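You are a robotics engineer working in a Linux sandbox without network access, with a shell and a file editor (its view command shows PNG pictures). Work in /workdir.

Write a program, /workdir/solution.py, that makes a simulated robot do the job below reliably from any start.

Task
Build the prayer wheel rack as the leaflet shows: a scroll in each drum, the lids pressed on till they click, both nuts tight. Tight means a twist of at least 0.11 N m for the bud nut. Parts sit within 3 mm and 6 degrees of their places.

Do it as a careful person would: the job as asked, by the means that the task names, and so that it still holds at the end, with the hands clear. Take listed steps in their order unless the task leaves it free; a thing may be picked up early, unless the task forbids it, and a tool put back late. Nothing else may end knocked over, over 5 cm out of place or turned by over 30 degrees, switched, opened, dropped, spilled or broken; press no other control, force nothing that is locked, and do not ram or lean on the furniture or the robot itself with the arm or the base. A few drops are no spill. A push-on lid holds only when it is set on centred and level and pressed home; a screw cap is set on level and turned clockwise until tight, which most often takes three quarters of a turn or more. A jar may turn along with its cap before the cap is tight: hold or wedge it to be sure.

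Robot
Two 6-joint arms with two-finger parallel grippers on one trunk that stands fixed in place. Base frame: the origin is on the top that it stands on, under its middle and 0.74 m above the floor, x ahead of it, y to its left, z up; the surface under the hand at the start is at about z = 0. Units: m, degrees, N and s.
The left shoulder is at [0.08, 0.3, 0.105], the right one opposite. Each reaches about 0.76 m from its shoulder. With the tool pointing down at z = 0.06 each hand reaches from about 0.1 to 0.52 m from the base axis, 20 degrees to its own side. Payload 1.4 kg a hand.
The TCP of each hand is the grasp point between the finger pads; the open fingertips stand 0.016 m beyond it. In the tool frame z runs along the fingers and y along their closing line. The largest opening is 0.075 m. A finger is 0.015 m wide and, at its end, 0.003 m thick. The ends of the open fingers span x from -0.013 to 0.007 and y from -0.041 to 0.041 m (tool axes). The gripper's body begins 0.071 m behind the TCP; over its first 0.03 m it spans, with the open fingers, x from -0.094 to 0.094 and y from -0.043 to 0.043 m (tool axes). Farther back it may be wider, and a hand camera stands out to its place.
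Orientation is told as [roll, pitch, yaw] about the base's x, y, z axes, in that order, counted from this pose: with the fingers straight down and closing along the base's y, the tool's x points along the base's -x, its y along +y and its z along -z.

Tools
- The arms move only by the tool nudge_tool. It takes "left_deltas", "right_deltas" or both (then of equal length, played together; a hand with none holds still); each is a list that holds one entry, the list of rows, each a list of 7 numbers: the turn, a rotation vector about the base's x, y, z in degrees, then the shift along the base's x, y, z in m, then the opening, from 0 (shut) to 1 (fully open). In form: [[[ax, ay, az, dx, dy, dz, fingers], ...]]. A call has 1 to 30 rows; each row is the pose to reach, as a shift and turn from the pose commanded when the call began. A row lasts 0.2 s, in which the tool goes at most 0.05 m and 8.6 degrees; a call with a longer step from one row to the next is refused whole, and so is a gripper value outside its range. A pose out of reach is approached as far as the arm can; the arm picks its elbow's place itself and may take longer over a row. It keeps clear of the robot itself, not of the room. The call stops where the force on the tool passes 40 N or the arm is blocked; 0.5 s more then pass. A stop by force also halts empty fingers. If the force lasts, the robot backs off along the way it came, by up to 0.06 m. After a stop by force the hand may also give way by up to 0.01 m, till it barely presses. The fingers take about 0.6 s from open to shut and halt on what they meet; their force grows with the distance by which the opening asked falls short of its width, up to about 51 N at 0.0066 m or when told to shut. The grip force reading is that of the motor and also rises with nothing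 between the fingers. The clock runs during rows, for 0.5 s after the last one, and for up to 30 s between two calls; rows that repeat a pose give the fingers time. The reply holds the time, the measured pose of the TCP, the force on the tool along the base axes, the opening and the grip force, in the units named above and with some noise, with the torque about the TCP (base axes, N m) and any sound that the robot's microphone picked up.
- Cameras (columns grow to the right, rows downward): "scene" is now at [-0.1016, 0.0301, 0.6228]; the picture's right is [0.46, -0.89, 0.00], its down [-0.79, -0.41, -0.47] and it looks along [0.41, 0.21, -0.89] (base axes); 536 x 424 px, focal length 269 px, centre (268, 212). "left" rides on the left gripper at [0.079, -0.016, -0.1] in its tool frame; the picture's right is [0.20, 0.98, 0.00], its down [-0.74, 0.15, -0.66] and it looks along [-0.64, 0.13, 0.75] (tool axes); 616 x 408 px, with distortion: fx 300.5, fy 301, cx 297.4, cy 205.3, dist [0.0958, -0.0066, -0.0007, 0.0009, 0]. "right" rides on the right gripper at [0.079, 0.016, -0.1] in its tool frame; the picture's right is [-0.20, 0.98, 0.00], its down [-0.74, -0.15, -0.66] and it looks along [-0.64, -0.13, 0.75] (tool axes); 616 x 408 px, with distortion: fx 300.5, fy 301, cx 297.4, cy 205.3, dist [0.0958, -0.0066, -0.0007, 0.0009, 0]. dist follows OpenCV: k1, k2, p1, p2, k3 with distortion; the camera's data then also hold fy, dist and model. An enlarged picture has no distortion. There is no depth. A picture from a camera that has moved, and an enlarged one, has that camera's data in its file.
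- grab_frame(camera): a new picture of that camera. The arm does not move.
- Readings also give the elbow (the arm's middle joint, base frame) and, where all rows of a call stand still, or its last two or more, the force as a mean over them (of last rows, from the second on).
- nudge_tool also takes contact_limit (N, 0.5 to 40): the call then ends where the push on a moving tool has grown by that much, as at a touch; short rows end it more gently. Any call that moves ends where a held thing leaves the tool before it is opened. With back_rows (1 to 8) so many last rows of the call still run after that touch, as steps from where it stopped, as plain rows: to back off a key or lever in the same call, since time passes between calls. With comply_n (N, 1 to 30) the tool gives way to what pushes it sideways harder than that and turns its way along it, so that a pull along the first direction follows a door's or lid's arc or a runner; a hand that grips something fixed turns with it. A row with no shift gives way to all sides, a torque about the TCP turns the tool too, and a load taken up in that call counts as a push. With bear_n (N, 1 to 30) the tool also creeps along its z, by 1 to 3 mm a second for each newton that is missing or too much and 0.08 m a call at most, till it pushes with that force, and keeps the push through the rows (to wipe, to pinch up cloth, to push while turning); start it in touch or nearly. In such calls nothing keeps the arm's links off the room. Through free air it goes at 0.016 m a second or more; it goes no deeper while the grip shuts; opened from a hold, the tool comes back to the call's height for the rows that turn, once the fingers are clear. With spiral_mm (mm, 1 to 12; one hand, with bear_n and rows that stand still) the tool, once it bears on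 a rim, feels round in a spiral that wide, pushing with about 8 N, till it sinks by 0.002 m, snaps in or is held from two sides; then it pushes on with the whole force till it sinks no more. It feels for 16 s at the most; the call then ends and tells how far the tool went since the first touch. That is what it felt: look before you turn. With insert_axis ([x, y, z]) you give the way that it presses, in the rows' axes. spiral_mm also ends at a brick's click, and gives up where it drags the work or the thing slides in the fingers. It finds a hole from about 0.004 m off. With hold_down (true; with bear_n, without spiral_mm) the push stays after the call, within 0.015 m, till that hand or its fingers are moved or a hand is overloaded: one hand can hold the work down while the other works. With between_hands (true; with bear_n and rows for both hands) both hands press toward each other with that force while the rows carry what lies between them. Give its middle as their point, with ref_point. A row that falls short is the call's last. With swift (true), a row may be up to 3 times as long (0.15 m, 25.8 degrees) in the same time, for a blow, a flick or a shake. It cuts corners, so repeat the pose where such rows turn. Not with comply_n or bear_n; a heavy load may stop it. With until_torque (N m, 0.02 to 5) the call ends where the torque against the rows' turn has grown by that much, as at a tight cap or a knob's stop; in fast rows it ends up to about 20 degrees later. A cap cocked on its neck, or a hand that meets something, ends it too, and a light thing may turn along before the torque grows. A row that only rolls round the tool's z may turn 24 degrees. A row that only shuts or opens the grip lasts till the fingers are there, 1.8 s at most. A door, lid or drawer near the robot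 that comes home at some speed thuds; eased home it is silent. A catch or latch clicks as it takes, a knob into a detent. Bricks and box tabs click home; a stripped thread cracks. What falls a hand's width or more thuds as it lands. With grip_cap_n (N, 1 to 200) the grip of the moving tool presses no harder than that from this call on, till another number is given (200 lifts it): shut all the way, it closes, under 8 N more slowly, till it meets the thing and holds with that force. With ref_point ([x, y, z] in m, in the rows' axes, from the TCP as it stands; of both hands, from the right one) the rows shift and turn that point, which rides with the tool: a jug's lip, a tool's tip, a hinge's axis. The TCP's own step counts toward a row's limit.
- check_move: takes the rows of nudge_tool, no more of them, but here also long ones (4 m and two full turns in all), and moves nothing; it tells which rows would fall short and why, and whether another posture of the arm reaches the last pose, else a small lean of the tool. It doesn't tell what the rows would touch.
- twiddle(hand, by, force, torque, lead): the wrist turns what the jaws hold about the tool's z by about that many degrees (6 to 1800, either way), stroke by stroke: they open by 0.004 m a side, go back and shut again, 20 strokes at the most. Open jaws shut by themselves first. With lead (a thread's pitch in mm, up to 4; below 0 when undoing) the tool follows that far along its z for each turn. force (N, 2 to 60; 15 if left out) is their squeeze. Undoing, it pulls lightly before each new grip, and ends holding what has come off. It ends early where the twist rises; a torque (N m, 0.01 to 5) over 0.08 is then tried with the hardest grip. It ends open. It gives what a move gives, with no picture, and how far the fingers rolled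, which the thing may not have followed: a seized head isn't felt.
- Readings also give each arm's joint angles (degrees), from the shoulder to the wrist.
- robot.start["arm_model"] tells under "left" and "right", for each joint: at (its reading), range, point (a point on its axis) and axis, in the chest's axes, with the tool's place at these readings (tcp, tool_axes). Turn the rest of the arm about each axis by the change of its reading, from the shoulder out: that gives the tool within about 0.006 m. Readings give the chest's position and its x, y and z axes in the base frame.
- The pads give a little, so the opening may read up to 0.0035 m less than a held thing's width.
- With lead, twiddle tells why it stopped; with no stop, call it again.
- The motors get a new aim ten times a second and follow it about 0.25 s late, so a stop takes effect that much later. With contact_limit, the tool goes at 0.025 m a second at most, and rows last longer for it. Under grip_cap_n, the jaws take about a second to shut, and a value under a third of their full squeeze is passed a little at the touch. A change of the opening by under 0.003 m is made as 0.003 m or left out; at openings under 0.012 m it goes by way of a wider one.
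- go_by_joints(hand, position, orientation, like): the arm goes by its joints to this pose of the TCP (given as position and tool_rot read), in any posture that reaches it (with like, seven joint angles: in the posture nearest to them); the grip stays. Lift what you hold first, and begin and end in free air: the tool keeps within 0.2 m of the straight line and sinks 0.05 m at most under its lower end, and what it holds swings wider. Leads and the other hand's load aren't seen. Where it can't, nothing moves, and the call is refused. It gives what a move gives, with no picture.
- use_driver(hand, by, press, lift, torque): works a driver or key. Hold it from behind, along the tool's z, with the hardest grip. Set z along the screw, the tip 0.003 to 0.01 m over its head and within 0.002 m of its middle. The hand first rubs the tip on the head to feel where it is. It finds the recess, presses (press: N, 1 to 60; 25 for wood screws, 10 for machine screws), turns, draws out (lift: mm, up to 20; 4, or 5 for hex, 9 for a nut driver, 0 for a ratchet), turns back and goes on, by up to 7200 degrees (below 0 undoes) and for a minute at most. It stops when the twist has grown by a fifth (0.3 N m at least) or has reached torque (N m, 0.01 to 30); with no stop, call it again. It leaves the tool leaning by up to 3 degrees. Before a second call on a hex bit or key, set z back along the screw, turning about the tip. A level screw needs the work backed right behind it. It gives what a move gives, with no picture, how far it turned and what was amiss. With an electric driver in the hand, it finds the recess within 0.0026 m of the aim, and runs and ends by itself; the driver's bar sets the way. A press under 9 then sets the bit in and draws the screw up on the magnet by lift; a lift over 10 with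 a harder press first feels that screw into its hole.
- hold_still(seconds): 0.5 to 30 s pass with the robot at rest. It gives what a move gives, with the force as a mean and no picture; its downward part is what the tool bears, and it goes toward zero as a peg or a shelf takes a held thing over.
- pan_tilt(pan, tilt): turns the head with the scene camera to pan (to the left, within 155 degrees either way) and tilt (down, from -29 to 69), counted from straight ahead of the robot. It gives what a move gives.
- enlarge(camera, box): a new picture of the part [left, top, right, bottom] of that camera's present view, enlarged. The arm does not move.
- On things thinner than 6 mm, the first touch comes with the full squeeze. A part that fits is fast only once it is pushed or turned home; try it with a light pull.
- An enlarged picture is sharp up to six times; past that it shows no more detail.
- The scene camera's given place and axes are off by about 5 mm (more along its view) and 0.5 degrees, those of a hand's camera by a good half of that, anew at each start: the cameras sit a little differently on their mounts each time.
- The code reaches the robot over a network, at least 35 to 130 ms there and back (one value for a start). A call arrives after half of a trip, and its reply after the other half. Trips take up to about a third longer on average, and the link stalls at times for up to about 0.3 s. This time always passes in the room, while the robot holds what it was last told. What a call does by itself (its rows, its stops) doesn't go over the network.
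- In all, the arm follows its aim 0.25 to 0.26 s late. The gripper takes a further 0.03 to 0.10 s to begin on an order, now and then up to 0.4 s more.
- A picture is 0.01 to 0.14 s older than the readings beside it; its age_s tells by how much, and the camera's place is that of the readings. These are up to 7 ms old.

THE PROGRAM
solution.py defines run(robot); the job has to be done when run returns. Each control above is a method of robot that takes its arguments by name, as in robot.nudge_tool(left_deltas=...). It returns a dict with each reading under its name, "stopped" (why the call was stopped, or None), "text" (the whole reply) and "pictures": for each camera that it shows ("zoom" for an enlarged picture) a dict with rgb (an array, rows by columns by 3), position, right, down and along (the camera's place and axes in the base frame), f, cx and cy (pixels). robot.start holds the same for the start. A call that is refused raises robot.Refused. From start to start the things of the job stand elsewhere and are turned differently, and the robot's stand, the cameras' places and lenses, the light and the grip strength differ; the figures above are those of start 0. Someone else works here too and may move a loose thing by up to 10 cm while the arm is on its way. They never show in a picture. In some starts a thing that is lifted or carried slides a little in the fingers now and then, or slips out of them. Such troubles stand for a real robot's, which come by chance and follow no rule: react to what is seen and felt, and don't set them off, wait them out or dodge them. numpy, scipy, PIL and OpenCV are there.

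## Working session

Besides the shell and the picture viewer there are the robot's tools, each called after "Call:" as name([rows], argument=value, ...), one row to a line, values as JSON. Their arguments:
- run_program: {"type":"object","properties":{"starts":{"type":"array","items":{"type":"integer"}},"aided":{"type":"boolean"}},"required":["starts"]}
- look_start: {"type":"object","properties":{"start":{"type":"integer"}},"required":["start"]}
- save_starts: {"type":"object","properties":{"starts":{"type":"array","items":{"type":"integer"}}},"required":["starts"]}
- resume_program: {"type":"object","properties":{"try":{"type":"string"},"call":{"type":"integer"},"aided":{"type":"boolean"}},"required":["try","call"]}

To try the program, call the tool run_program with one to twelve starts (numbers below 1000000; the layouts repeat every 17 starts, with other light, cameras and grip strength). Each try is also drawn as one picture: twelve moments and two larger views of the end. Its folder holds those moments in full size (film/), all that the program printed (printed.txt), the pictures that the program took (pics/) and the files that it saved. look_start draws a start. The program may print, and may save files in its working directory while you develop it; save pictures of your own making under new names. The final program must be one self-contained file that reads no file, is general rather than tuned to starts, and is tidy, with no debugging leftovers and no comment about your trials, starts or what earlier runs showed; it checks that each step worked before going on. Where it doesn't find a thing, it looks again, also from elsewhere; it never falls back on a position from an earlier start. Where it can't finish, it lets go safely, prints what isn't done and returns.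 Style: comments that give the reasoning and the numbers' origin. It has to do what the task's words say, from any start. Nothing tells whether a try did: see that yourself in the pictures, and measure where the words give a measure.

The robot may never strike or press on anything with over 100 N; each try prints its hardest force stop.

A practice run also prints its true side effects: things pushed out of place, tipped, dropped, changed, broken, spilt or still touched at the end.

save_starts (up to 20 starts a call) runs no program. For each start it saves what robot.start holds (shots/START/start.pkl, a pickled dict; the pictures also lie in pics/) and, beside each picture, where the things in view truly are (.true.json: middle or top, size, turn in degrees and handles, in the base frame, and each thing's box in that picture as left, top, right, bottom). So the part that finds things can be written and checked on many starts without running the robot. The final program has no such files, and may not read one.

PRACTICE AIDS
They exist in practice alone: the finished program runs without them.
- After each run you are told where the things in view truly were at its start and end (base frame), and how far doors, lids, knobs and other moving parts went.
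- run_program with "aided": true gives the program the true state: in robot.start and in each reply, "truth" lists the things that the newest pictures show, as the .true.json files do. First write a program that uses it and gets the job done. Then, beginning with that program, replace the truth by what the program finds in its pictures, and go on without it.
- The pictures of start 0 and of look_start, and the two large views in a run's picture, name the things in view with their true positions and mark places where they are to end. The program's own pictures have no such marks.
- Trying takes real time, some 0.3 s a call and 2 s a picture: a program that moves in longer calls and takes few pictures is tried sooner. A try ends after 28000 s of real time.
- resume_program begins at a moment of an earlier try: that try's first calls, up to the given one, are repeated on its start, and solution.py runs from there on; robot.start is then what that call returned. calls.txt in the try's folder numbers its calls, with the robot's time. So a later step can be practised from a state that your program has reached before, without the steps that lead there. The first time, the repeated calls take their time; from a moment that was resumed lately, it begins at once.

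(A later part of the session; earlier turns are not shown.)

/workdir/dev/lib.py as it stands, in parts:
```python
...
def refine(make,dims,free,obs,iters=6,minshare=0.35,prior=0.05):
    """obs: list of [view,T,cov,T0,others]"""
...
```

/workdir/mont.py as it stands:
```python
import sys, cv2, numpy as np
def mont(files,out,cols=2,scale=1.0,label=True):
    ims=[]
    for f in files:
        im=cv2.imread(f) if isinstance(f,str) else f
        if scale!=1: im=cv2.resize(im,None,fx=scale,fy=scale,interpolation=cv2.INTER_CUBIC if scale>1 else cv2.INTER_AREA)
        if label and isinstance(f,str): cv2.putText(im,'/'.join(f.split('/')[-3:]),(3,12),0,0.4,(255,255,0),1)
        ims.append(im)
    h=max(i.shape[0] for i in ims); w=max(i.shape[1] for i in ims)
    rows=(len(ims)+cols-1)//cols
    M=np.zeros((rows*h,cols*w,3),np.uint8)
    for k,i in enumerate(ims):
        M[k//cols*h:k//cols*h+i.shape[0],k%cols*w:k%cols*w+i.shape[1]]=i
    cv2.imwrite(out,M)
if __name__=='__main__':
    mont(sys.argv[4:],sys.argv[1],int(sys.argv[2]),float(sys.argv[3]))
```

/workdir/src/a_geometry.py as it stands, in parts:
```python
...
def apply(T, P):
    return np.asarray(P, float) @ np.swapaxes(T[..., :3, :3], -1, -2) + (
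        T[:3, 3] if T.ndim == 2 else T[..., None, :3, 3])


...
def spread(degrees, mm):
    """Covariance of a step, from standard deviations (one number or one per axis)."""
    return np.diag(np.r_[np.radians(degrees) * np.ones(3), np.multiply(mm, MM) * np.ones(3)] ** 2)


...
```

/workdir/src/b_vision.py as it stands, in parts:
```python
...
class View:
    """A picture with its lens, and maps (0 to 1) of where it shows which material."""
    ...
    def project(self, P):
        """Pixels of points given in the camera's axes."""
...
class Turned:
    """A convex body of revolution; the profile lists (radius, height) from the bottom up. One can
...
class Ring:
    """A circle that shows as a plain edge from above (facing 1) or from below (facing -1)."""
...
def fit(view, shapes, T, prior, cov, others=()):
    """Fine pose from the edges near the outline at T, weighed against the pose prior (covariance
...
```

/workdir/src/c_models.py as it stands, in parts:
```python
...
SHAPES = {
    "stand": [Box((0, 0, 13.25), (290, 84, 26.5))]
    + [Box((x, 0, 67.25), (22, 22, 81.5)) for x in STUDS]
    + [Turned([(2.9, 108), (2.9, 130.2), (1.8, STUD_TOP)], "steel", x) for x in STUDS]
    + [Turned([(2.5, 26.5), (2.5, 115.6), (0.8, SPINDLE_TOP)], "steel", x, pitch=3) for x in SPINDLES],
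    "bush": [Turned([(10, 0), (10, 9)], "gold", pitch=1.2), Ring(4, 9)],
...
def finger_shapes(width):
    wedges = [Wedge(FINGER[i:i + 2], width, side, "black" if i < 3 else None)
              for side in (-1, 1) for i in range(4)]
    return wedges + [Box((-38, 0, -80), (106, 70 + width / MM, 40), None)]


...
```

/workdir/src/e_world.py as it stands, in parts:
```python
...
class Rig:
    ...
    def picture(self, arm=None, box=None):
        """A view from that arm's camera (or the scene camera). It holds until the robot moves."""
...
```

```bash
cd /workdir; ./lg 016_start1 368 384 | head -50; echo; tail -5 runs/016_start3/log.txt | cut -c1-200; grep -n "travel" runs/016_start3/log.txt | cut -c1-200; ls runs/016_start3 runs/016_start1; grep CHECKPOINT runs/016_start1/log.txt | tail -14
```

```text
 368 376.9 fit lid left OK share 0.74 n 125 maha 1.0 d [0.1 0.09 0.06 -0.3 1.02 -1.04] sd [0.3362 0.1755 0.2814] f 300 swell -0.03
 369 376.9 fit lid left OK share 0.72 n 125 maha 0.6 d [-0.02 0.04 -0.02 -0.19 0.12 0.06] sd [0.1611 0.0847 0.1275] f 900 swell 0.15
 369 376.9 align lid 0 off 1.03 [0.14 0.3 0.02 -0.58 1.92 -0.9 ]
 370 379.0 follow left miss [-0.12 0.33 -0.37 0.17 0.11 0.03] mm [-0.56 -0.59 -1.19] way [-1. -1. 1. -1. 1. 1.]
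 371 379.0 fit lid left OK share 0.73 n 124 maha 0.3 d [0. 0.03 0. -0.14 0.08 -0.42] sd [0.2878 0.152 0.2307] f 300 swell -0.03
 372 379.0 fit lid left OK share 0.74 n 124 maha 0.3 d [-0.01 0.04 -0.01 -0.15 0.07 0.08] sd [0.159 0.0835 0.1213] f 905 swell 0.06
 372 379.0 align lid 1 off 0.57 [-0.16 0.09 0.05 0.29 0.76 0.86]
 373 381.2 grip lid 0.0165
 374 383.3 follow left miss [0.21 1.03 -3.1 1.65 -0.15 0.01] mm [1.94 -0.27 4.99] way [0. -1. -1. 1. 0. 0.]
 374 383.3 SETBACK the left arm fell short
 375 383.3 fit lid left OK share 0.76 n 111 maha 0.6 d [0.09 0.21 0.01 -0.5 -0.31 0.29] sd [0.424 0.1139 0.2989] f 300 swell 0.29
 376 383.3 fit lid left OK share 0.70 n 111 maha 1.2 d [-0.12 0.13 0. -0.43 -0.12 0.3 ] sd [0.2117 0.0644 0.1349] f 896 swell 0.30
 377 385.9 follow left miss [-0.04 -0.27 -2.5 1.97 0.34 0.13] mm [-1.31 3.37 13.35] way [0. -1. 1. -1. 1. 0.]
 378 386.8 TEXT go_by_joints 
 378 386.8 regained left [0. 0.1 -0.3 0.2 0.1 0.1]
 379 393.6 follow left miss [0.2 0.08 -0.92 -0.27 -0.2 0.4 ] mm [1.87 3.09 4.51] way [1. 1. -1. -1. -1. 1.]

  37   31.7 travel left way 0 of 16 rows 6 room 0.084 [-77.68  29.26  51.79  70.5   16.85  26.26]
  38   35.0 follow left miss [-0.12  0.24  0.01 -0.1  -0.05 -0.36] mm [-0.69 -0.87 -1.77] way [-1. -1.  1. -1.  1.  1.]
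  39   35.0 fit stand left OK share 0.67 n 412 maha 3.8 d [-0.31  0.69 -0.05 -0.14 -0.16  5.11] sd [0.1936 0.2806 0.2724] f 300 swell -0.07
  39   35.0 calib left zero [ 1.4   0.87 -1.4   1.99 -3.19 -1.38] sag [1.81 0.1  1.4  0.92] offset [-0.45  7.75 -2.84] play [ 0.04  0.06  0.01 -0.   -0.05  0.05] drift [ 0.32 -1.51 -0.69]
  41   35.0 travel left way 4 of 16 rows 33 room -0.052 [ 60.   -16.38  99.02  75.37   0.    -0.  ]
52:  33   22.4 travel left way 0 of 16 rows 21 room 0.064 [-37.04 -16.29  93.6   72.9  -28.02 -39.36]
56:  35   28.5 travel left way 0 of 16 rows 11 room 0.115 [-55.83  34.82  44.56  75.67 -16.64 -36.32]
60:  37   31.7 travel left way 0 of 16 rows 6 room 0.084 [-77.68  29.26  51.79  70.5   16.85  26.26]
64:  41   35.0 travel left way 4 of 16 rows 33 room -0.052 [ 60.   -16.38  99.02  75.37   0.    -0.  ]
runs/016_start1:
calls.txt
ck
film
film.png
fits
ft.pkl
log.txt
map.png
pics
printed.txt
solution.py

runs/016_start3:
calls.txt
film
film.png
fits
log.txt
pics
printed.txt
solution.py
 316  328.0 CHECKPOINT hover scroll real 481
 320  332.3 CHECKPOINT lowered scroll real 499
 324  335.6 CHECKPOINT scroll real 505
 349  359.8 CHECKPOINT hover scroll real 539
 353  364.1 CHECKPOINT lowered scroll real 555
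 357  367.7 CHECKPOINT lid real 561
 418  403.9 CHECKPOINT lid real 636
 424  415.4 CHECKPOINT hover lid real 649
 436  423.7 CHECKPOINT hover lid real 675
 448  431.8 CHECKPOINT hover lid real 701
 452  436.1 CHECKPOINT lowered lid real 720
 463  447.2 CHECKPOINT lid real 784
 485  466.3 CHECKPOINT hover lid real 815
 489  470.6 CHECKPOINT lowered lid real 838
```

View /workdir/start0/pics/000_scene.png

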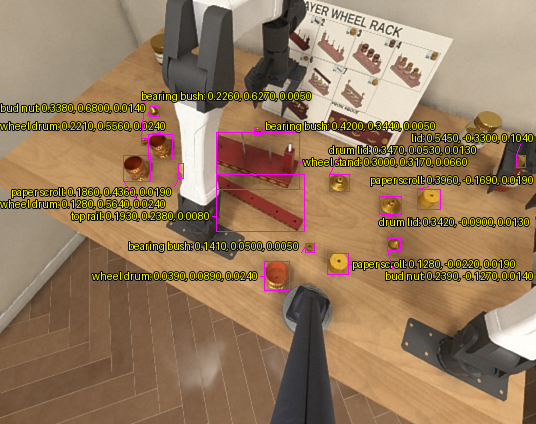

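```bash
cd /workdir; python - <<'E'
import pickle,numpy as np
np.set_printoptions(linewidth=200,precision=2,suppress=True)
ft,cmds=pickle.load(open('runs/016_start1/ft.pkl','rb'))
for c in cmds:
    if 360<=c[0]<=380: print(c[0],c[1],c[2],c[3])
E
sed -n 374,378p runs/016_start1/calls.txt | cut -c1-900; cat runs/016_start3/log.txt | grep -v "like\|fit " | head -40 | cut -c1-160
```

```text
361 left [-61.   59.9  28.4  71.5   8.1  22.3] [-61.38  62.11  26.7   72.41   7.55  23.3 ]
364 left [-61.   60.4  28.1  70.9   8.   22.5] [-61.48  58.52  28.66  69.99   7.36  23.35]
367 left [-61.1  59.1  34.9  65.7   8.3  22.5] [-61.48  57.    35.62  64.69   8.9   23.35]
370 left [-61.1  59.   35.5  65.6   8.2  22.5] [-61.4   56.63  36.58  64.34   8.84  23.27]
373 left [-61.1  58.9  35.8  65.1   8.4  22.5] [-61.4   56.63  36.58  64.34   8.84  23.27]
374 left [-60.9  57.   25.3  73.1   8.3  22.5] [-61.4   53.76  27.29  72.26   8.83  23.26]
377 left [-61.   41.3  33.6  65.8   8.8  22.6] [-60.9   39.51  37.06  62.51   9.14  22.51]
379 left [ 60.2 -16.3  98.1  75.1  -0.2   0.4] [ 60.35 -15.61  97.94  74.17  -0.71   0.78]
374 383.3 s nudge_tool
375 383.4 s grab_frame
376 383.6 s enlarge
377 385.9 s nudge_tool
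378 386.8 s go_by_joints
   2    4.1 follow left miss [ 0.2  -0.82  0.18 -0.27  0.6  -0.7 ] mm [-3.1   0.78  2.33] way [ 1. -1.  1. -1.  1. -1.]
   4    8.2 follow right miss [ 0.3  -0.82  0.38 -0.17 -1.    0.1 ] mm [-2.44  0.66  1.25] way [-1. -1.  1. -1. -1.  1.]
   7    9.6 found stand [ 0.3018 -0.2317 -0.    ] 89.97530097666635
   8    9.6 found rail [ 0.2111 -0.2211  0.    ] 84.89287197370454
   9    9.6 found lid [0.1747 0.0884 0.    ] -0.007525764536631113
  10    9.6 found scroll [0.3455 0.1188 0.    ] 0.00020519768663326062
  11    9.6 found drum [ 0.3557 -0.0249  0.0001] -0.0002397435762933228
  12    9.6 found scroll [ 0.0978 -0.1642  0.    ] 0.0016809699923484463
  13    9.6 found drum [ 0.47   -0.1843  0.    ] 2.788132384869418e-05
  14    9.6 found drum [ 0.1042 -0.4889 -0.    ] 0.003180546213877993
  15    9.6 found nut [ 0.0582 -0.0607  0.    ] 9.441333884722226e-05
  16    9.6 found scroll [ 0.4118 -0.4858  0.    ] -0.00031541676047921666
  18    9.6 found bush [ 0.4351 -0.0001 -0.    ] 7.788566421422292e-06
  19    9.6 found nut [ 0.1537 -0.6716  0.    ] -8.000465505579509e-05
  20    9.6 found bush [ 0.3767 -0.1902 -0.    ] 1.528678956546866e-06
  25   18.4 found lid [ 0.3604 -0.5859  0.    ] -2.2899524347708972e-05
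  33   22.4 travel left way 0 of 16 rows 21 room 0.064 [-37.04 -16.29  93.6   72.9  -28.02 -39.36]
  34   28.5 follow left miss [-0.06 -0.11 -0.2  -0.2   0.12 -0.14] mm [ 0.83 -0.45  1.72] way [-1.  1. -1. -1. -1. -1.]
  35   28.5 calib left zero [-0.36 -0.72  0.16  1.61 -2.01  0.43] sag [ 0.2  -0.02  0.13  0.03] offset [ 7.84 13.12 -1.04] play [ 0.02 -0.01 -0.    0.01  0.   -
  35   28.5 travel left way 0 of 16 rows 11 room 0.115 [-55.83  34.82  44.56  75.67 -16.64 -36.32]
  36   31.7 follow left miss [-0.17 -0.12 -0.16  0.13  0.14  0.32] mm [-1.32 -0.21  1.54] way [-1.  1. -1.  1.  1.  1.]
  37   31.7 calib left zero [ 0.63  0.11 -1.22  2.23 -2.68 -0.55] sag [ 2.26 -0.38  0.92  0.56] offset [ 4.58  9.53 -5.28] play [ 0.02  0.01 -0.05 -0.09 -0.09 -
  37   31.7 travel left way 0 of 16 rows 6 room 0.084 [-77.68  29.26  51.79  70.5   16.85  26.26]
  38   35.0 follow left miss [-0.12  0.24  0.01 -0.1  -0.05 -0.36] mm [-0.69 -0.87 -1.77] way [-1. -1.  1. -1.  1.  1.]
  39   35.0 calib left zero [ 1.4   0.87 -1.4   1.99 -3.19 -1.38] sag [1.81 0.1  1.4  0.92] offset [-0.45  7.75 -2.84] play [ 0.04  0.06  0.01 -0.   -0.05  0.05
  41   35.0 travel left way 4 of 16 rows 33 room -0.052 [ 60.   -16.38  99.02  75.37   0.    -0.  ]
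```

View /workdir/runs/016_start3/film.png

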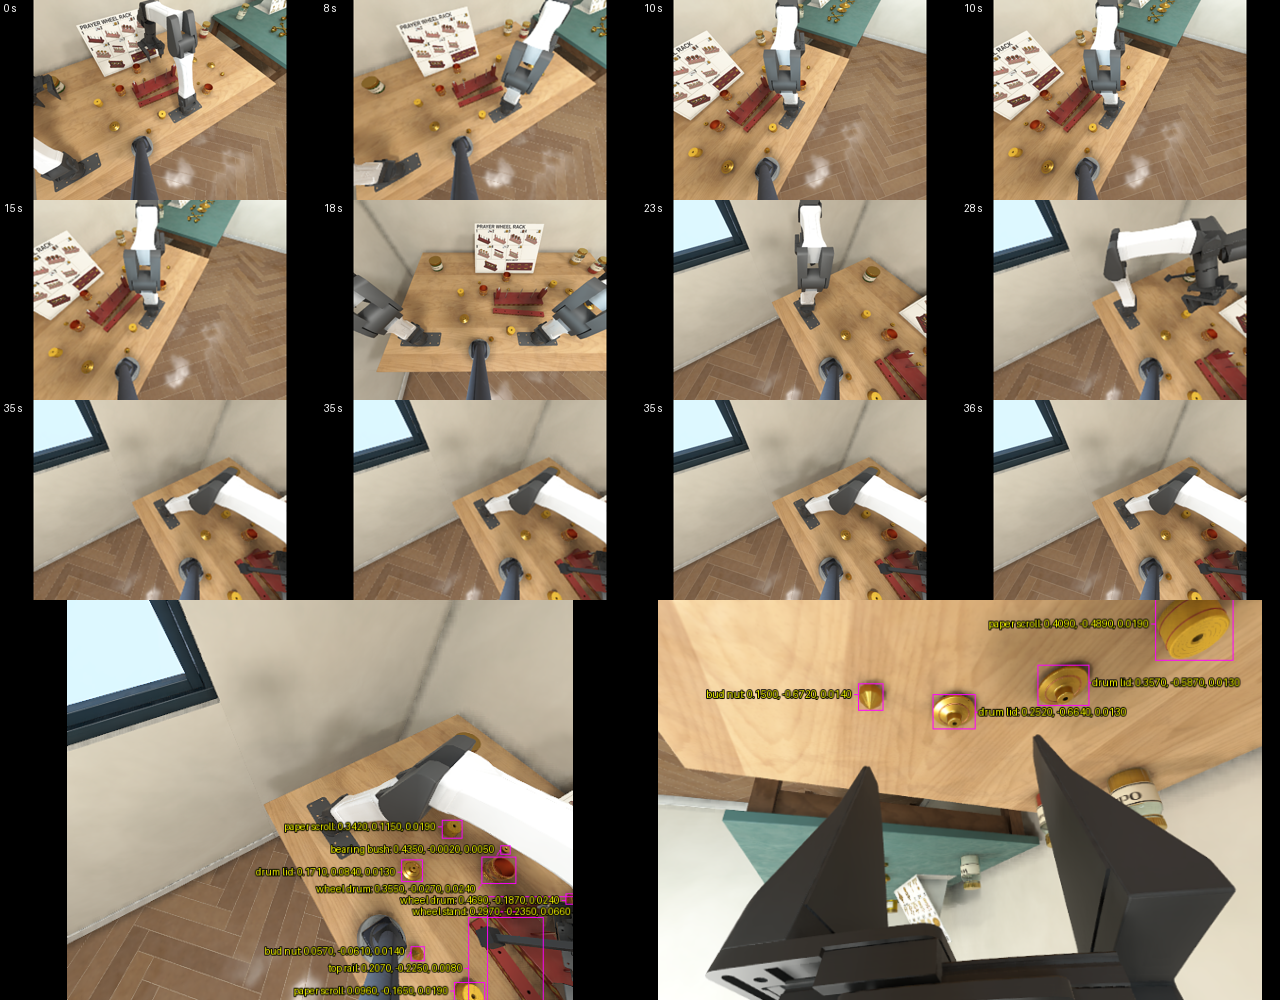

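```bash
cd /workdir; W=210 ./lg 016_start1 448 500 "follow" | cut -c1-200 | head -70; cat dev/t27.py; cat dev/lib.py | head -80
```

```text
 448 431.8 fit lid left OK share 0.71 n 111 maha 0.3 d [-0.05 0.01 0. -0.04 -0.07 0.01] sd [0.1511 0.0521 0.1039] f 896 swell 0.18
 448 431.8 fit stand left OK share 0.75 n 153 maha 0.4 d [0.01 -0.01 0.01 -0.21 -0.14 0.3 ] sd [0.1563 0.2042 0.2276] f 300 swell -0.14
 448 431.8 align stand 1 off 0.49 [0.14 0.05 0.2 0. 0.43 0.11]
 448 431.8 ERR lid view -4.6 lat 0.2 up 1.0 dist 141 | z 3.5 true [277. 69. 133.] stand [0.276, 0.07, 0.066] 
 448 431.8 CHECKPOINT hover lid real 701
 450 433.9 fit lid left OK share 0.70 n 111 maha 0.2 d [0.04 0.02 -0. 0.05 0.07 -0.03] sd [0.1921 0.0804 0.1453] f 300 swell 0.08
 451 433.9 fit lid left OK share 0.68 n 111 maha 0.5 d [-0.08 0.02 0. -0.05 -0.08 0. ] sd [0.1519 0.053 0.1043] f 896 swell 0.13
 451 433.9 fit stand left OK share 0.73 n 145 maha 0.5 d [-0.02 -0.14 0.03 0.71 -0.19 -0.37] sd [0.1585 0.2533 0.2466] f 300 swell -0.18
 451 433.9 threaded lid -2 0 [-0.07 0.07 -0.07 -2.98 -0.11 -9.5 ]
 451 433.9 ERR lid view -4.8 lat -0.2 up 0.3 dist 141 | z 3.2 true [277. 70. 119.] stand [0.276, 0.07, 0.066] 
 452 436.1 CHECKPOINT lowered lid real 720
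 453 437.3 press 8 [-1.7, -1.8, 13.2] left 0.001368157843128201 ['stopped', 'text', 'clock', 'chest position', 'chest axes', 'head pan, tilt', 'truth', 'pictures']
 454 438.6 TEXT nudge_tool left joints allow a turn about the tool's z of: [130.0, -120.0] | heard: snap
 454 438.6 press 16 [-2.5, 0.5, 19.3] left -0.0003929194878458664 ['stopped', 'text', 'clock', 'chest position', 'chest axes', 'head pan, tilt', 'heard', 'truth', 'pictures']
 455 439.8 press 23 [-0.9, 0.0, 24.3] left -0.005581143958121773 ['stopped', 'text', 'clock', 'chest position', 'chest axes', 'head pan, tilt', 'truth', 'pictures']
 456 441.0 press 29 [-0.6, -2.3, 31.1] left -0.006081771522430404 ['stopped', 'text', 'clock', 'chest position', 'chest axes', 'head pan, tilt', 'truth', 'pictures']
 458 442.5 fit lid left OK share 0.65 n 104 maha 2.3 d [0.08 -0.32 0. 0.01 0.07 0.26] sd [0.1944 0.084 0.1527] f 300 swell 0.46
 459 442.5 fit lid left OK share 0.59 n 106 maha 6.3 d [0.08 -0.62 0. -0.13 -0.11 0.23] sd [0.1562 0.0546 0.1153] f 896 swell 0.40
 459 442.5 fit stand left OK share 0.70 n 156 maha 0.8 d [0.15 -0.16 -0.07 0.2 1.21 -0.92] sd [0.138 0.2321 0.1982] f 300 swell -0.15
 459 442.5 pressed 0.002205570861010392
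 459 442.5 ERR lid view -5.0 lat 0.0 up -0.4 dist 141 | z 2.7 true [277. 69. 90.] stand [0.276, 0.07, 0.066] 
 461 445.0 fit stand left OK share 0.70 n 156 maha 4.5 d [-0.01 0.1 -0.13 -0.77 0.61 0.33] sd [0.1243 0.2058 0.1676] f 300 swell -0.08
 461 445.0 fit lid left OK share 0.62 n 115 maha 6.3 d [0.16 -0.48 0.03 -0.76 -0.35 1.36] sd [0.3175 0.1089 0.2506] f 300 swell 0.63
 462 445.0 fit lid left OK share 0.55 n 116 maha 9.1 d [-0.11 -0.49 0.02 -0.73 -0.2 0.51] sd [0.2025 0.0649 0.1386] f 909 swell 0.42
 462 445.0 SEATED lid 0 True [0.56 1.26 79.09]
 462 445.0 ERR lid view -3.0 lat 0.6 up 0.6 dist 142 | z 2.2 true [276. 69. 90.] stand [0.276, 0.07, 0.066] 
 463 447.2 CHECKPOINT lid real 784
 463 447.2 PLAN lid [0.3726 0.1353 0. ] 76 left grasp 5 facing 24 cost 0.67 take 0.24 give 0.39 None
 465 450.4 fit lid left OK share 0.68 n 146 maha 3.3 d [-0.08 -0.03 0.15 -1.7 3.39 0.7 ] sd [0.2167 0.3745 0.6118] f 300 swell 0.28
 466 450.4 fit lid left OK share 0.78 n 146 maha 6.2 d [-0.18 0.27 0.19 -0.56 0.72 1.08] sd [0.0791 0.1344 0.2151] f 1000 swell 0.26
 468 452.5 fit lid left OK share 0.73 n 140 maha 3.4 d [-0.04 0.12 -0.01 -0.48 -0.3 -2.14] sd [0.1907 0.3313 0.372 ] f 300 swell -0.00
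 469 452.5 fit lid left OK share 0.75 n 140 maha 1.9 d [-0.07 0.03 0.03 -0.27 0.14 0.13] sd [0.0849 0.1443 0.1591] f 954 swell 0.24
 469 452.5 align lid 0 off 0.42 [-0.21 0.15 -0.11 -0.37 0.15 -1.97]
 471 454.4 fit lid left OK share 0.73 n 125 maha 2.1 d [0.04 0.07 -0. -0.12 -0.13 -1.27] sd [0.1864 0.3116 0.2748] f 300 swell -0.06
 472 454.4 fit lid left OK share 0.73 n 125 maha 0.7 d [0.03 -0. -0. -0.15 0.07 0.01] sd [0.098 0.1538 0.1323] f 913 swell 0.19
 472 454.4 align lid 0 off 0.81 [-0.15 0.18 -0.12 0.38 -0.51 -1.48]
 473 456.4 grip lid 0.0165
 475 458.3 fit lid left OK share 0.79 n 109 maha 2.0 d [-0.01 0.35 0.01 0.67 -0.35 1.37] sd [0.4348 0.1269 0.3098] f 300 swell 0.44
 476 458.3 fit lid left OK share 0.77 n 110 maha 2.8 d [-0.32 -0.2 0. -0.36 -0.22 0.27] sd [0.208 0.0616 0.138 ] f 913 swell 0.29
 476 458.3 held lid [-0.33 0.07 0. 0.95 -0.54 0.1 ]
 476 458.3 put_on lid 76 facing 20 drop 0.0 cost 0.46
 478 461.9 fit lid left OK share 0.78 n 109 maha 0.2 d [0.05 0.09 -0. -0.05 0.01 -0.02] sd [0.2339 0.0835 0.1676] f 300 swell 0.19
 479 461.9 fit lid left OK share 0.72 n 109 maha 0.5 d [-0.06 0.08 -0. -0.16 -0.02 0.1 ] sd [0.1725 0.0557 0.1135] f 913 swell 0.21
 479 461.9 fit stand left OK share 0.76 n 190 maha 0.8 d [0.26 0.13 -0.09 0.31 0.4 -0.65] sd [0.1597 0.2235 0.2186] f 300 swell -0.19
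 481 464.1 fit lid left OK share 0.76 n 109 maha 0.1 d [0.04 0.05 -0. 0.01 0. -0.01] sd [0.207 0.0795 0.1516] f 300 swell 0.14
 482 464.1 fit lid left OK share 0.71 n 110 maha 0.3 d [-0.09 0.02 0. -0.06 -0.04 0.03] sd [0.1594 0.0534 0.1077] f 909 swell 0.15
 482 464.1 fit stand left OK share 0.73 n 148 maha 1.3 d [-0.05 -0.03 -0.12 -0.1 0.22 -0.89] sd [0.131 0.2181 0.1938] f 300 swell -0.15
 482 464.1 align stand 0 off 1.82 [-0.02 -0.19 -0.57 -0.67 -1.49 0.25]
 484 466.3 fit lid left OK share 0.76 n 109 maha 0.1 d [0.04 0.01 -0. 0.02 0.02 -0.01] sd [0.1982 0.0786 0.1477] f 300 swell 0.13
 485 466.3 fit lid left OK share 0.72 n 110 maha 0.2 d [-0.07 0.01 0. -0.05 -0.04 0.02] sd [0.155 0.0527 0.1059] f 909 swell 0.13
 485 466.3 fit stand left OK share 0.74 n 153 maha 0.5 d [0.01 0.09 -0.05 -0.26 0.27 0.2 ] sd [0.1268 0.2053 0.1795] f 300 swell -0.10
 485 466.3 align stand 1 off 1.20 [0.12 -0. -0.39 -0.4 -1. -0.08]
 485 466.3 ERR lid view -5.1 lat -0.3 up 0.7 dist 144 | z 3.6 true [279. 146. 133.] stand [0.276, 0.07, 0.066] 
 485 466.3 CHECKPOINT hover lid real 815
 487 468.4 fit lid left OK share 0.74 n 109 maha 0.2 d [0.07 0.09 -0. 0.03 0.03 -0.01] sd [0.1953 0.0789 0.1464] f 300 swell 0.15
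 488 468.4 fit lid left OK share 0.68 n 109 maha 0.4 d [-0.08 0.01 0. -0.1 -0.03 0.03] sd [0.155 0.0541 0.1062] f 909 swell 0.13
 488 468.4 fit stand left OK share 0.73 n 150 maha 0.5 d [-0.07 -0.05 0.1 0.17 -0.79 -0.07] sd [0.1151 0.2194 0.1818] f 300 swell -0.07
 488 468.4 threaded lid 0 0 [-0.3 0.3 0.15 -2.83 -0.48 -7.89]
 488 468.4 ERR lid view -5.1 lat -0.3 up 0.8 dist 143 | z 3.7 true [276. 146. 120.] stand [0.276, 0.07, 0.066] 
 489 470.6 CHECKPOINT lowered lid real 838
 490 471.9 press 8 [0.9, -1.7, 10.3] left 0.0028578023418436987 ['stopped', 'text', 'clock', 'chest position', 'chest axes', 'head pan, tilt', 'truth', 'pictures']
 491 473.1 TEXT nudge_tool left joints allow a turn about the tool's z of: [130.0, -120.0] | heard: snap
 491 473.1 press 16 [1.6, -2.3, 16.9] left 0.0009154640408180342 ['stopped', 'text', 'clock', 'chest position', 'chest axes', 'head pan, tilt', 'heard', 'truth', 'pictures']
 492 474.4 press 23 [1.0, -0.2, 19.4] left -0.004406253572526456 ['stopped', 'text', 'clock', 'chest position', 'chest axes', 'head pan, tilt', 'truth', 'pictures']
 493 475.6 press 29 [-0.5, -0.2, 22.8] left -0.0058673594447501976 ['stopped', 'text', 'clock', 'chest position', 'chest axes', 'head pan, tilt', 'truth', 'pictures']
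 495 477.0 fit lid left BAD share 0.47 n 98 maha 15.2 d [-0.1 0.2 0. 0.33 0.1 0.65] sd [0.2031 0.0983 0.1618] f 300 swell 0.33
 495 477.0 fit lid left OK share 0.66 n 106 maha 0.6 d [0.71 -0.6 0. -0.86 0.18 2.29] sd [0.5467 0.1334 0.3722] f 300 swell 0.01
exec(open('/workdir/dev/lib.py').read())
L=pickle.load(open('runs/008_start1/log.pkl','rb'))
def drum(R=25,B=26,a=1.8,b=7.6,c=40.4,d=46.2,H=48,bore=22.7,e=0.5):
    return [Turned([(R-e,0),(R,e),(R,H)],"copper",bore=bore)]+[Turned([(R,z-.9),(B,z+.5),(B,y-.5),(R,y+.9)],"copper",bore=bore) for z,y in((a,b),(c,d))]+[Ring(bore,H)]
obs=[]
for f in sorted(glob.glob('runs/012_start1/fits/*drum*.pkl')):
    pic,name,prior,T,cov,oth,share,good=pickle.load(open(f,'rb'))
    if not good: continue
    pic['rgb']=cv2.imdecode(pic['rgb'],1); v=View(pic)
    obs.append([v,T,spread(3,10),T,[(p,SHAPES[s] if isinstance(s,str) else finger_shapes(s)) for p,s in oth]])
obs=obs[::2]
for i in (30,32):
    r=L[i][1]; full=View(list(L[i][2]['pictures'].values())[0]); z=View(list(L[i+1][2]['pictures'].values())[0])
    best=None
    for xy in ((0.201,0.335),(0.11,0.483)):
        prior=inv(full.told)@shift(*xy); cov=camcov(prior,3,10)+spread(1,10); oth=[(inv(full.told)@read_pose(r,'left'),finger_shapes(r['left_gripper_width']))]
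        for seed in range(3):
            o=fit(full,drum(),search(full,drum(),prior,cov,oth,seed),prior,cov,oth)
            if best is None or o[2]*o[3]>best[2]*best[3]: best=o
    print(best[2:]); obs.append([z,best[0],spread(3,10),best[0],oth]); obs.append([full,best[0],spread(3,10),best[0],oth])
d=refine(drum,dict(R=25,B=26,a=1.8,b=7.6,c=40.4,d=46.2,H=48,bore=22.7,e=.5),['B','a','b','c','d','H','bore'],obs,prior=1)
ims=[]
for o in (obs[-4],obs[-2],obs[1],obs[3]):
    F=fit(o[0],drum(**d),o[1],o[3],o[2],o[4]); print(F[2:]); im=cv2.resize(o[0].picture['rgb'][:408,:,::-1],None,fx=1.2,fy=1.2); Fl=fit.last
    for p,w in zip(o[0].project(apply(F[0],Fl['P'])),Fl['w']): cv2.circle(im,tuple(int(x) for x in np.round(((p+.5)*1.2-.5)*8)),7,(0,255,0) if w>.5 else (255,0,255),-1,cv2.LINE_AA,3)
    ims.append(im)
cv2.imwrite('/tmp/m.png',np.vstack([np.hstack(ims[:2]),np.hstack(ims[2:])]))
import glob,os,sys,pickle,json,time
sys.path[:0]=['/workdir','/workdir/dev']
for _f in sorted(glob.glob('/workdir/src/*.py')): exec(compile(open(_f).read(),_f,'exec'))
exec(open('/workdir/dev/hooks.py').read())
from mont import mont
from scipy.spatial import cKDTree
np.set_printoptions(linewidth=220,precision=3,suppress=True)
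def adjoint(T):
    R,t=T[:3,:3],T[:3,3]; A=np.zeros((6,6)); A[:3,:3]=A[3:,3:]=R; A[3:,:3]=np.cross(t,R.T).T; return A
def camcov(T,rot,mm):
    A=adjoint(inv(T)); return A@spread(rot,mm)@A.T
def draw(view,shapes,T,others=(),k=2,im=None,col=(0,255,0),gamma=1):
    if im is None: im=cv2.resize((255*(cv2.cvtColor(view.picture['rgb'],cv2.COLOR_RGB2BGR)/255.)**gamma).astype(np.uint8),None,fx=k,fy=k,interpolation=cv2.INTER_CUBIC)
    P,M,C=outline(shapes,T,others); uv,n,g,ok=in_pixels(view,T,P,M)
    for p in uv[ok]: cv2.circle(im,tuple(int(x) for x in np.round(((p+.5)*k-.5)*8)),7,col,-1,cv2.LINE_AA,3)
    return im
def refine(make,dims,free,obs,iters=6,minshare=0.35,prior=0.05):
    """obs: list of [view,T,cov,T0,others]"""
    dims=dict(dims)
    for it in range(iters):
        A=np.eye(len(free))*prior; b=np.zeros(len(free)); shares=[]; rs=[]; sw=[]
        for o in obs:
            v,T,cov,T0,others=o[:5]; S=make(**dims)
            T,c,sh,n=fit(v,S,T,T0,cov,others); F=fit.last; o[1]=T; shares.append(sh)
            if sh<minshare: continue
            P0,M0,_=outline(S,T,others); D=[]; g=norm(F['J'][:,3:6],axis=1); sw.append(F['swell'])
            for k in free:
                d=dict(dims); d[k]+=0.01; P1,M1,_=outline(make(**d),T,others)
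                j=cKDTree(np.c_[P1,M1*0.003]).query(np.c_[F['P'],F['M']*0.003])[1]
                D.append(np.clip(((P1[j]-F['P'])*F['M']).sum(1)/0.01,-0.002,0.002)*g)
            D=np.array(D).T; w=F['w']/(2*F['sigma'])**2; J=F['J']; W=np.pad(inv(cov),(0,1))+np.diag([0]*6+[0.3**-2]); H=J.T@(J*w[:,None])+W; B=J.T@(D*w[:,None])
            A+=D.T@(D*w[:,None])-B.T@np.linalg.solve(H,B); b+=D.T@(w*F['res'])-B.T@np.linalg.solve(H,J.T@(w*F['res'])-W@np.r_[gap(T0,T),F['swell']]); rs.append(np.sqrt((w*F['res']**2).sum()/w.sum()))
        x=np.linalg.solve(A,b)
        for k,dx in zip(free,x): dims[k]+=float(np.clip(dx,-1.5,1.5))
        if it in(0,iters-1): print(it,'share %.2f/%.2f rms %.3f swell %.2f+-%.2f'%(np.median(shares),min(shares),np.median(rs),np.mean(sw),np.std(sw)),{k:round(dims[k],2) for k in free})
    print('sd',np.round(np.sqrt(np.diag(inv(A))),2))
    return dims
def read_pose(r,h):
    T=shift(*r[h+'_position']); T[:3,:3]=Rotation.from_euler('xyz',r[h+'_tool_rot'],degrees=True).as_matrix(); return T@DOWN
```

```bash
cd /workdir; cat > dev/t30.py <<'E'
exec(open('/workdir/dev/lib.py').read())
def load(pattern,lo=0,hi=9999,shapes=None):
    obs=[]
    for f in sorted(glob.glob(pattern)):
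        no=int(os.path.basename(f)[:4])
        if not lo<=no<=hi: continue
        pic,name,prior,T,cov,oth,share,good=pickle.load(open(f,'rb'))
        if not good: continue
        pic['rgb']=cv2.imdecode(pic['rgb'],1); v=View(pic)
        obs.append([v,T,spread(3,10),T,[(p,SHAPES[s] if isinstance(s,str) else finger_shapes(s)) for p,s in oth],no])
    return obs
def show(obs,S,k=1.0):
    ims=[]
    for o in obs:
        F=fit(o[0],S,o[1],o[3],o[2],o[4]); im=cv2.resize(cv2.resize(o[0].picture['rgb'],(616,408))[:,:,::-1],None,fx=k,fy=k); Fl=fit.last; s=616/o[0].size[0]
        for p,w in zip(o[0].project(apply(F[0],Fl['P'])),Fl['w']): cv2.circle(im,tuple(int(x) for x in np.round(((p+.5)*k*s-.5)*8)),7,(0,255,0) if w>.5 else (255,0,255),-1,cv2.LINE_AA,3)
        ims.append(im)
    cv2.imwrite('/tmp/m.png',np.vstack([np.hstack(ims[i:i+2]) for i in range(0,len(ims),2)]))
if __name__=='__main__':
    def lid(R=26.9,a=6,b=9,r=8.9,c=14,d=25,e=1,H=26,h=2.95):
        return [Turned([(R,a),(R,b),(r,c)],"gold"),Turned([(r,c),(r,d),(r-e,H)],"plain",pitch=1.5),Ring(h,H)]
    obs=[o for o in load('runs/016_start1/fits/*lid*.pkl',357,489) if o[0].f[0]>500 and not 455<o[5]<463]
    print([o[5] for o in obs])
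    for o in obs: o[1]=o[1].copy(); o[1][:3,3]*=1.033; o[3]=o[1]
    d=refine(lid,dict(R=26.9,a=6,b=9,r=8.9,c=14,d=25,e=1,H=26,h=2.95),['a','b','r','c','e','h'],obs,prior=1)
    show([obs[0],obs[3],obs[-6],obs[-1]],lid(**d))
E
python dev/t30.py
```

```text
[360, 363, 366, 369, 372, 376, 421, 424, 427, 430, 433, 436, 439, 442, 445, 448, 451, 466, 469, 472, 476, 479, 482, 485, 488]
0 share 0.71/0.65 rms 0.549 swell -0.17+-0.05 {'a': 5.92, 'b': 8.87, 'r': 8.97, 'c': 13.95, 'e': 1.15, 'h': 2.99}
5 share 0.78/0.72 rms 0.453 swell -0.03+-0.06 {'a': 5.79, 'b': 8.64, 'r': 8.94, 'c': 13.39, 'e': 1.38, 'h': 2.96}
sd [0.06 0.07 0.02 0.03 0.05 0.02]
```

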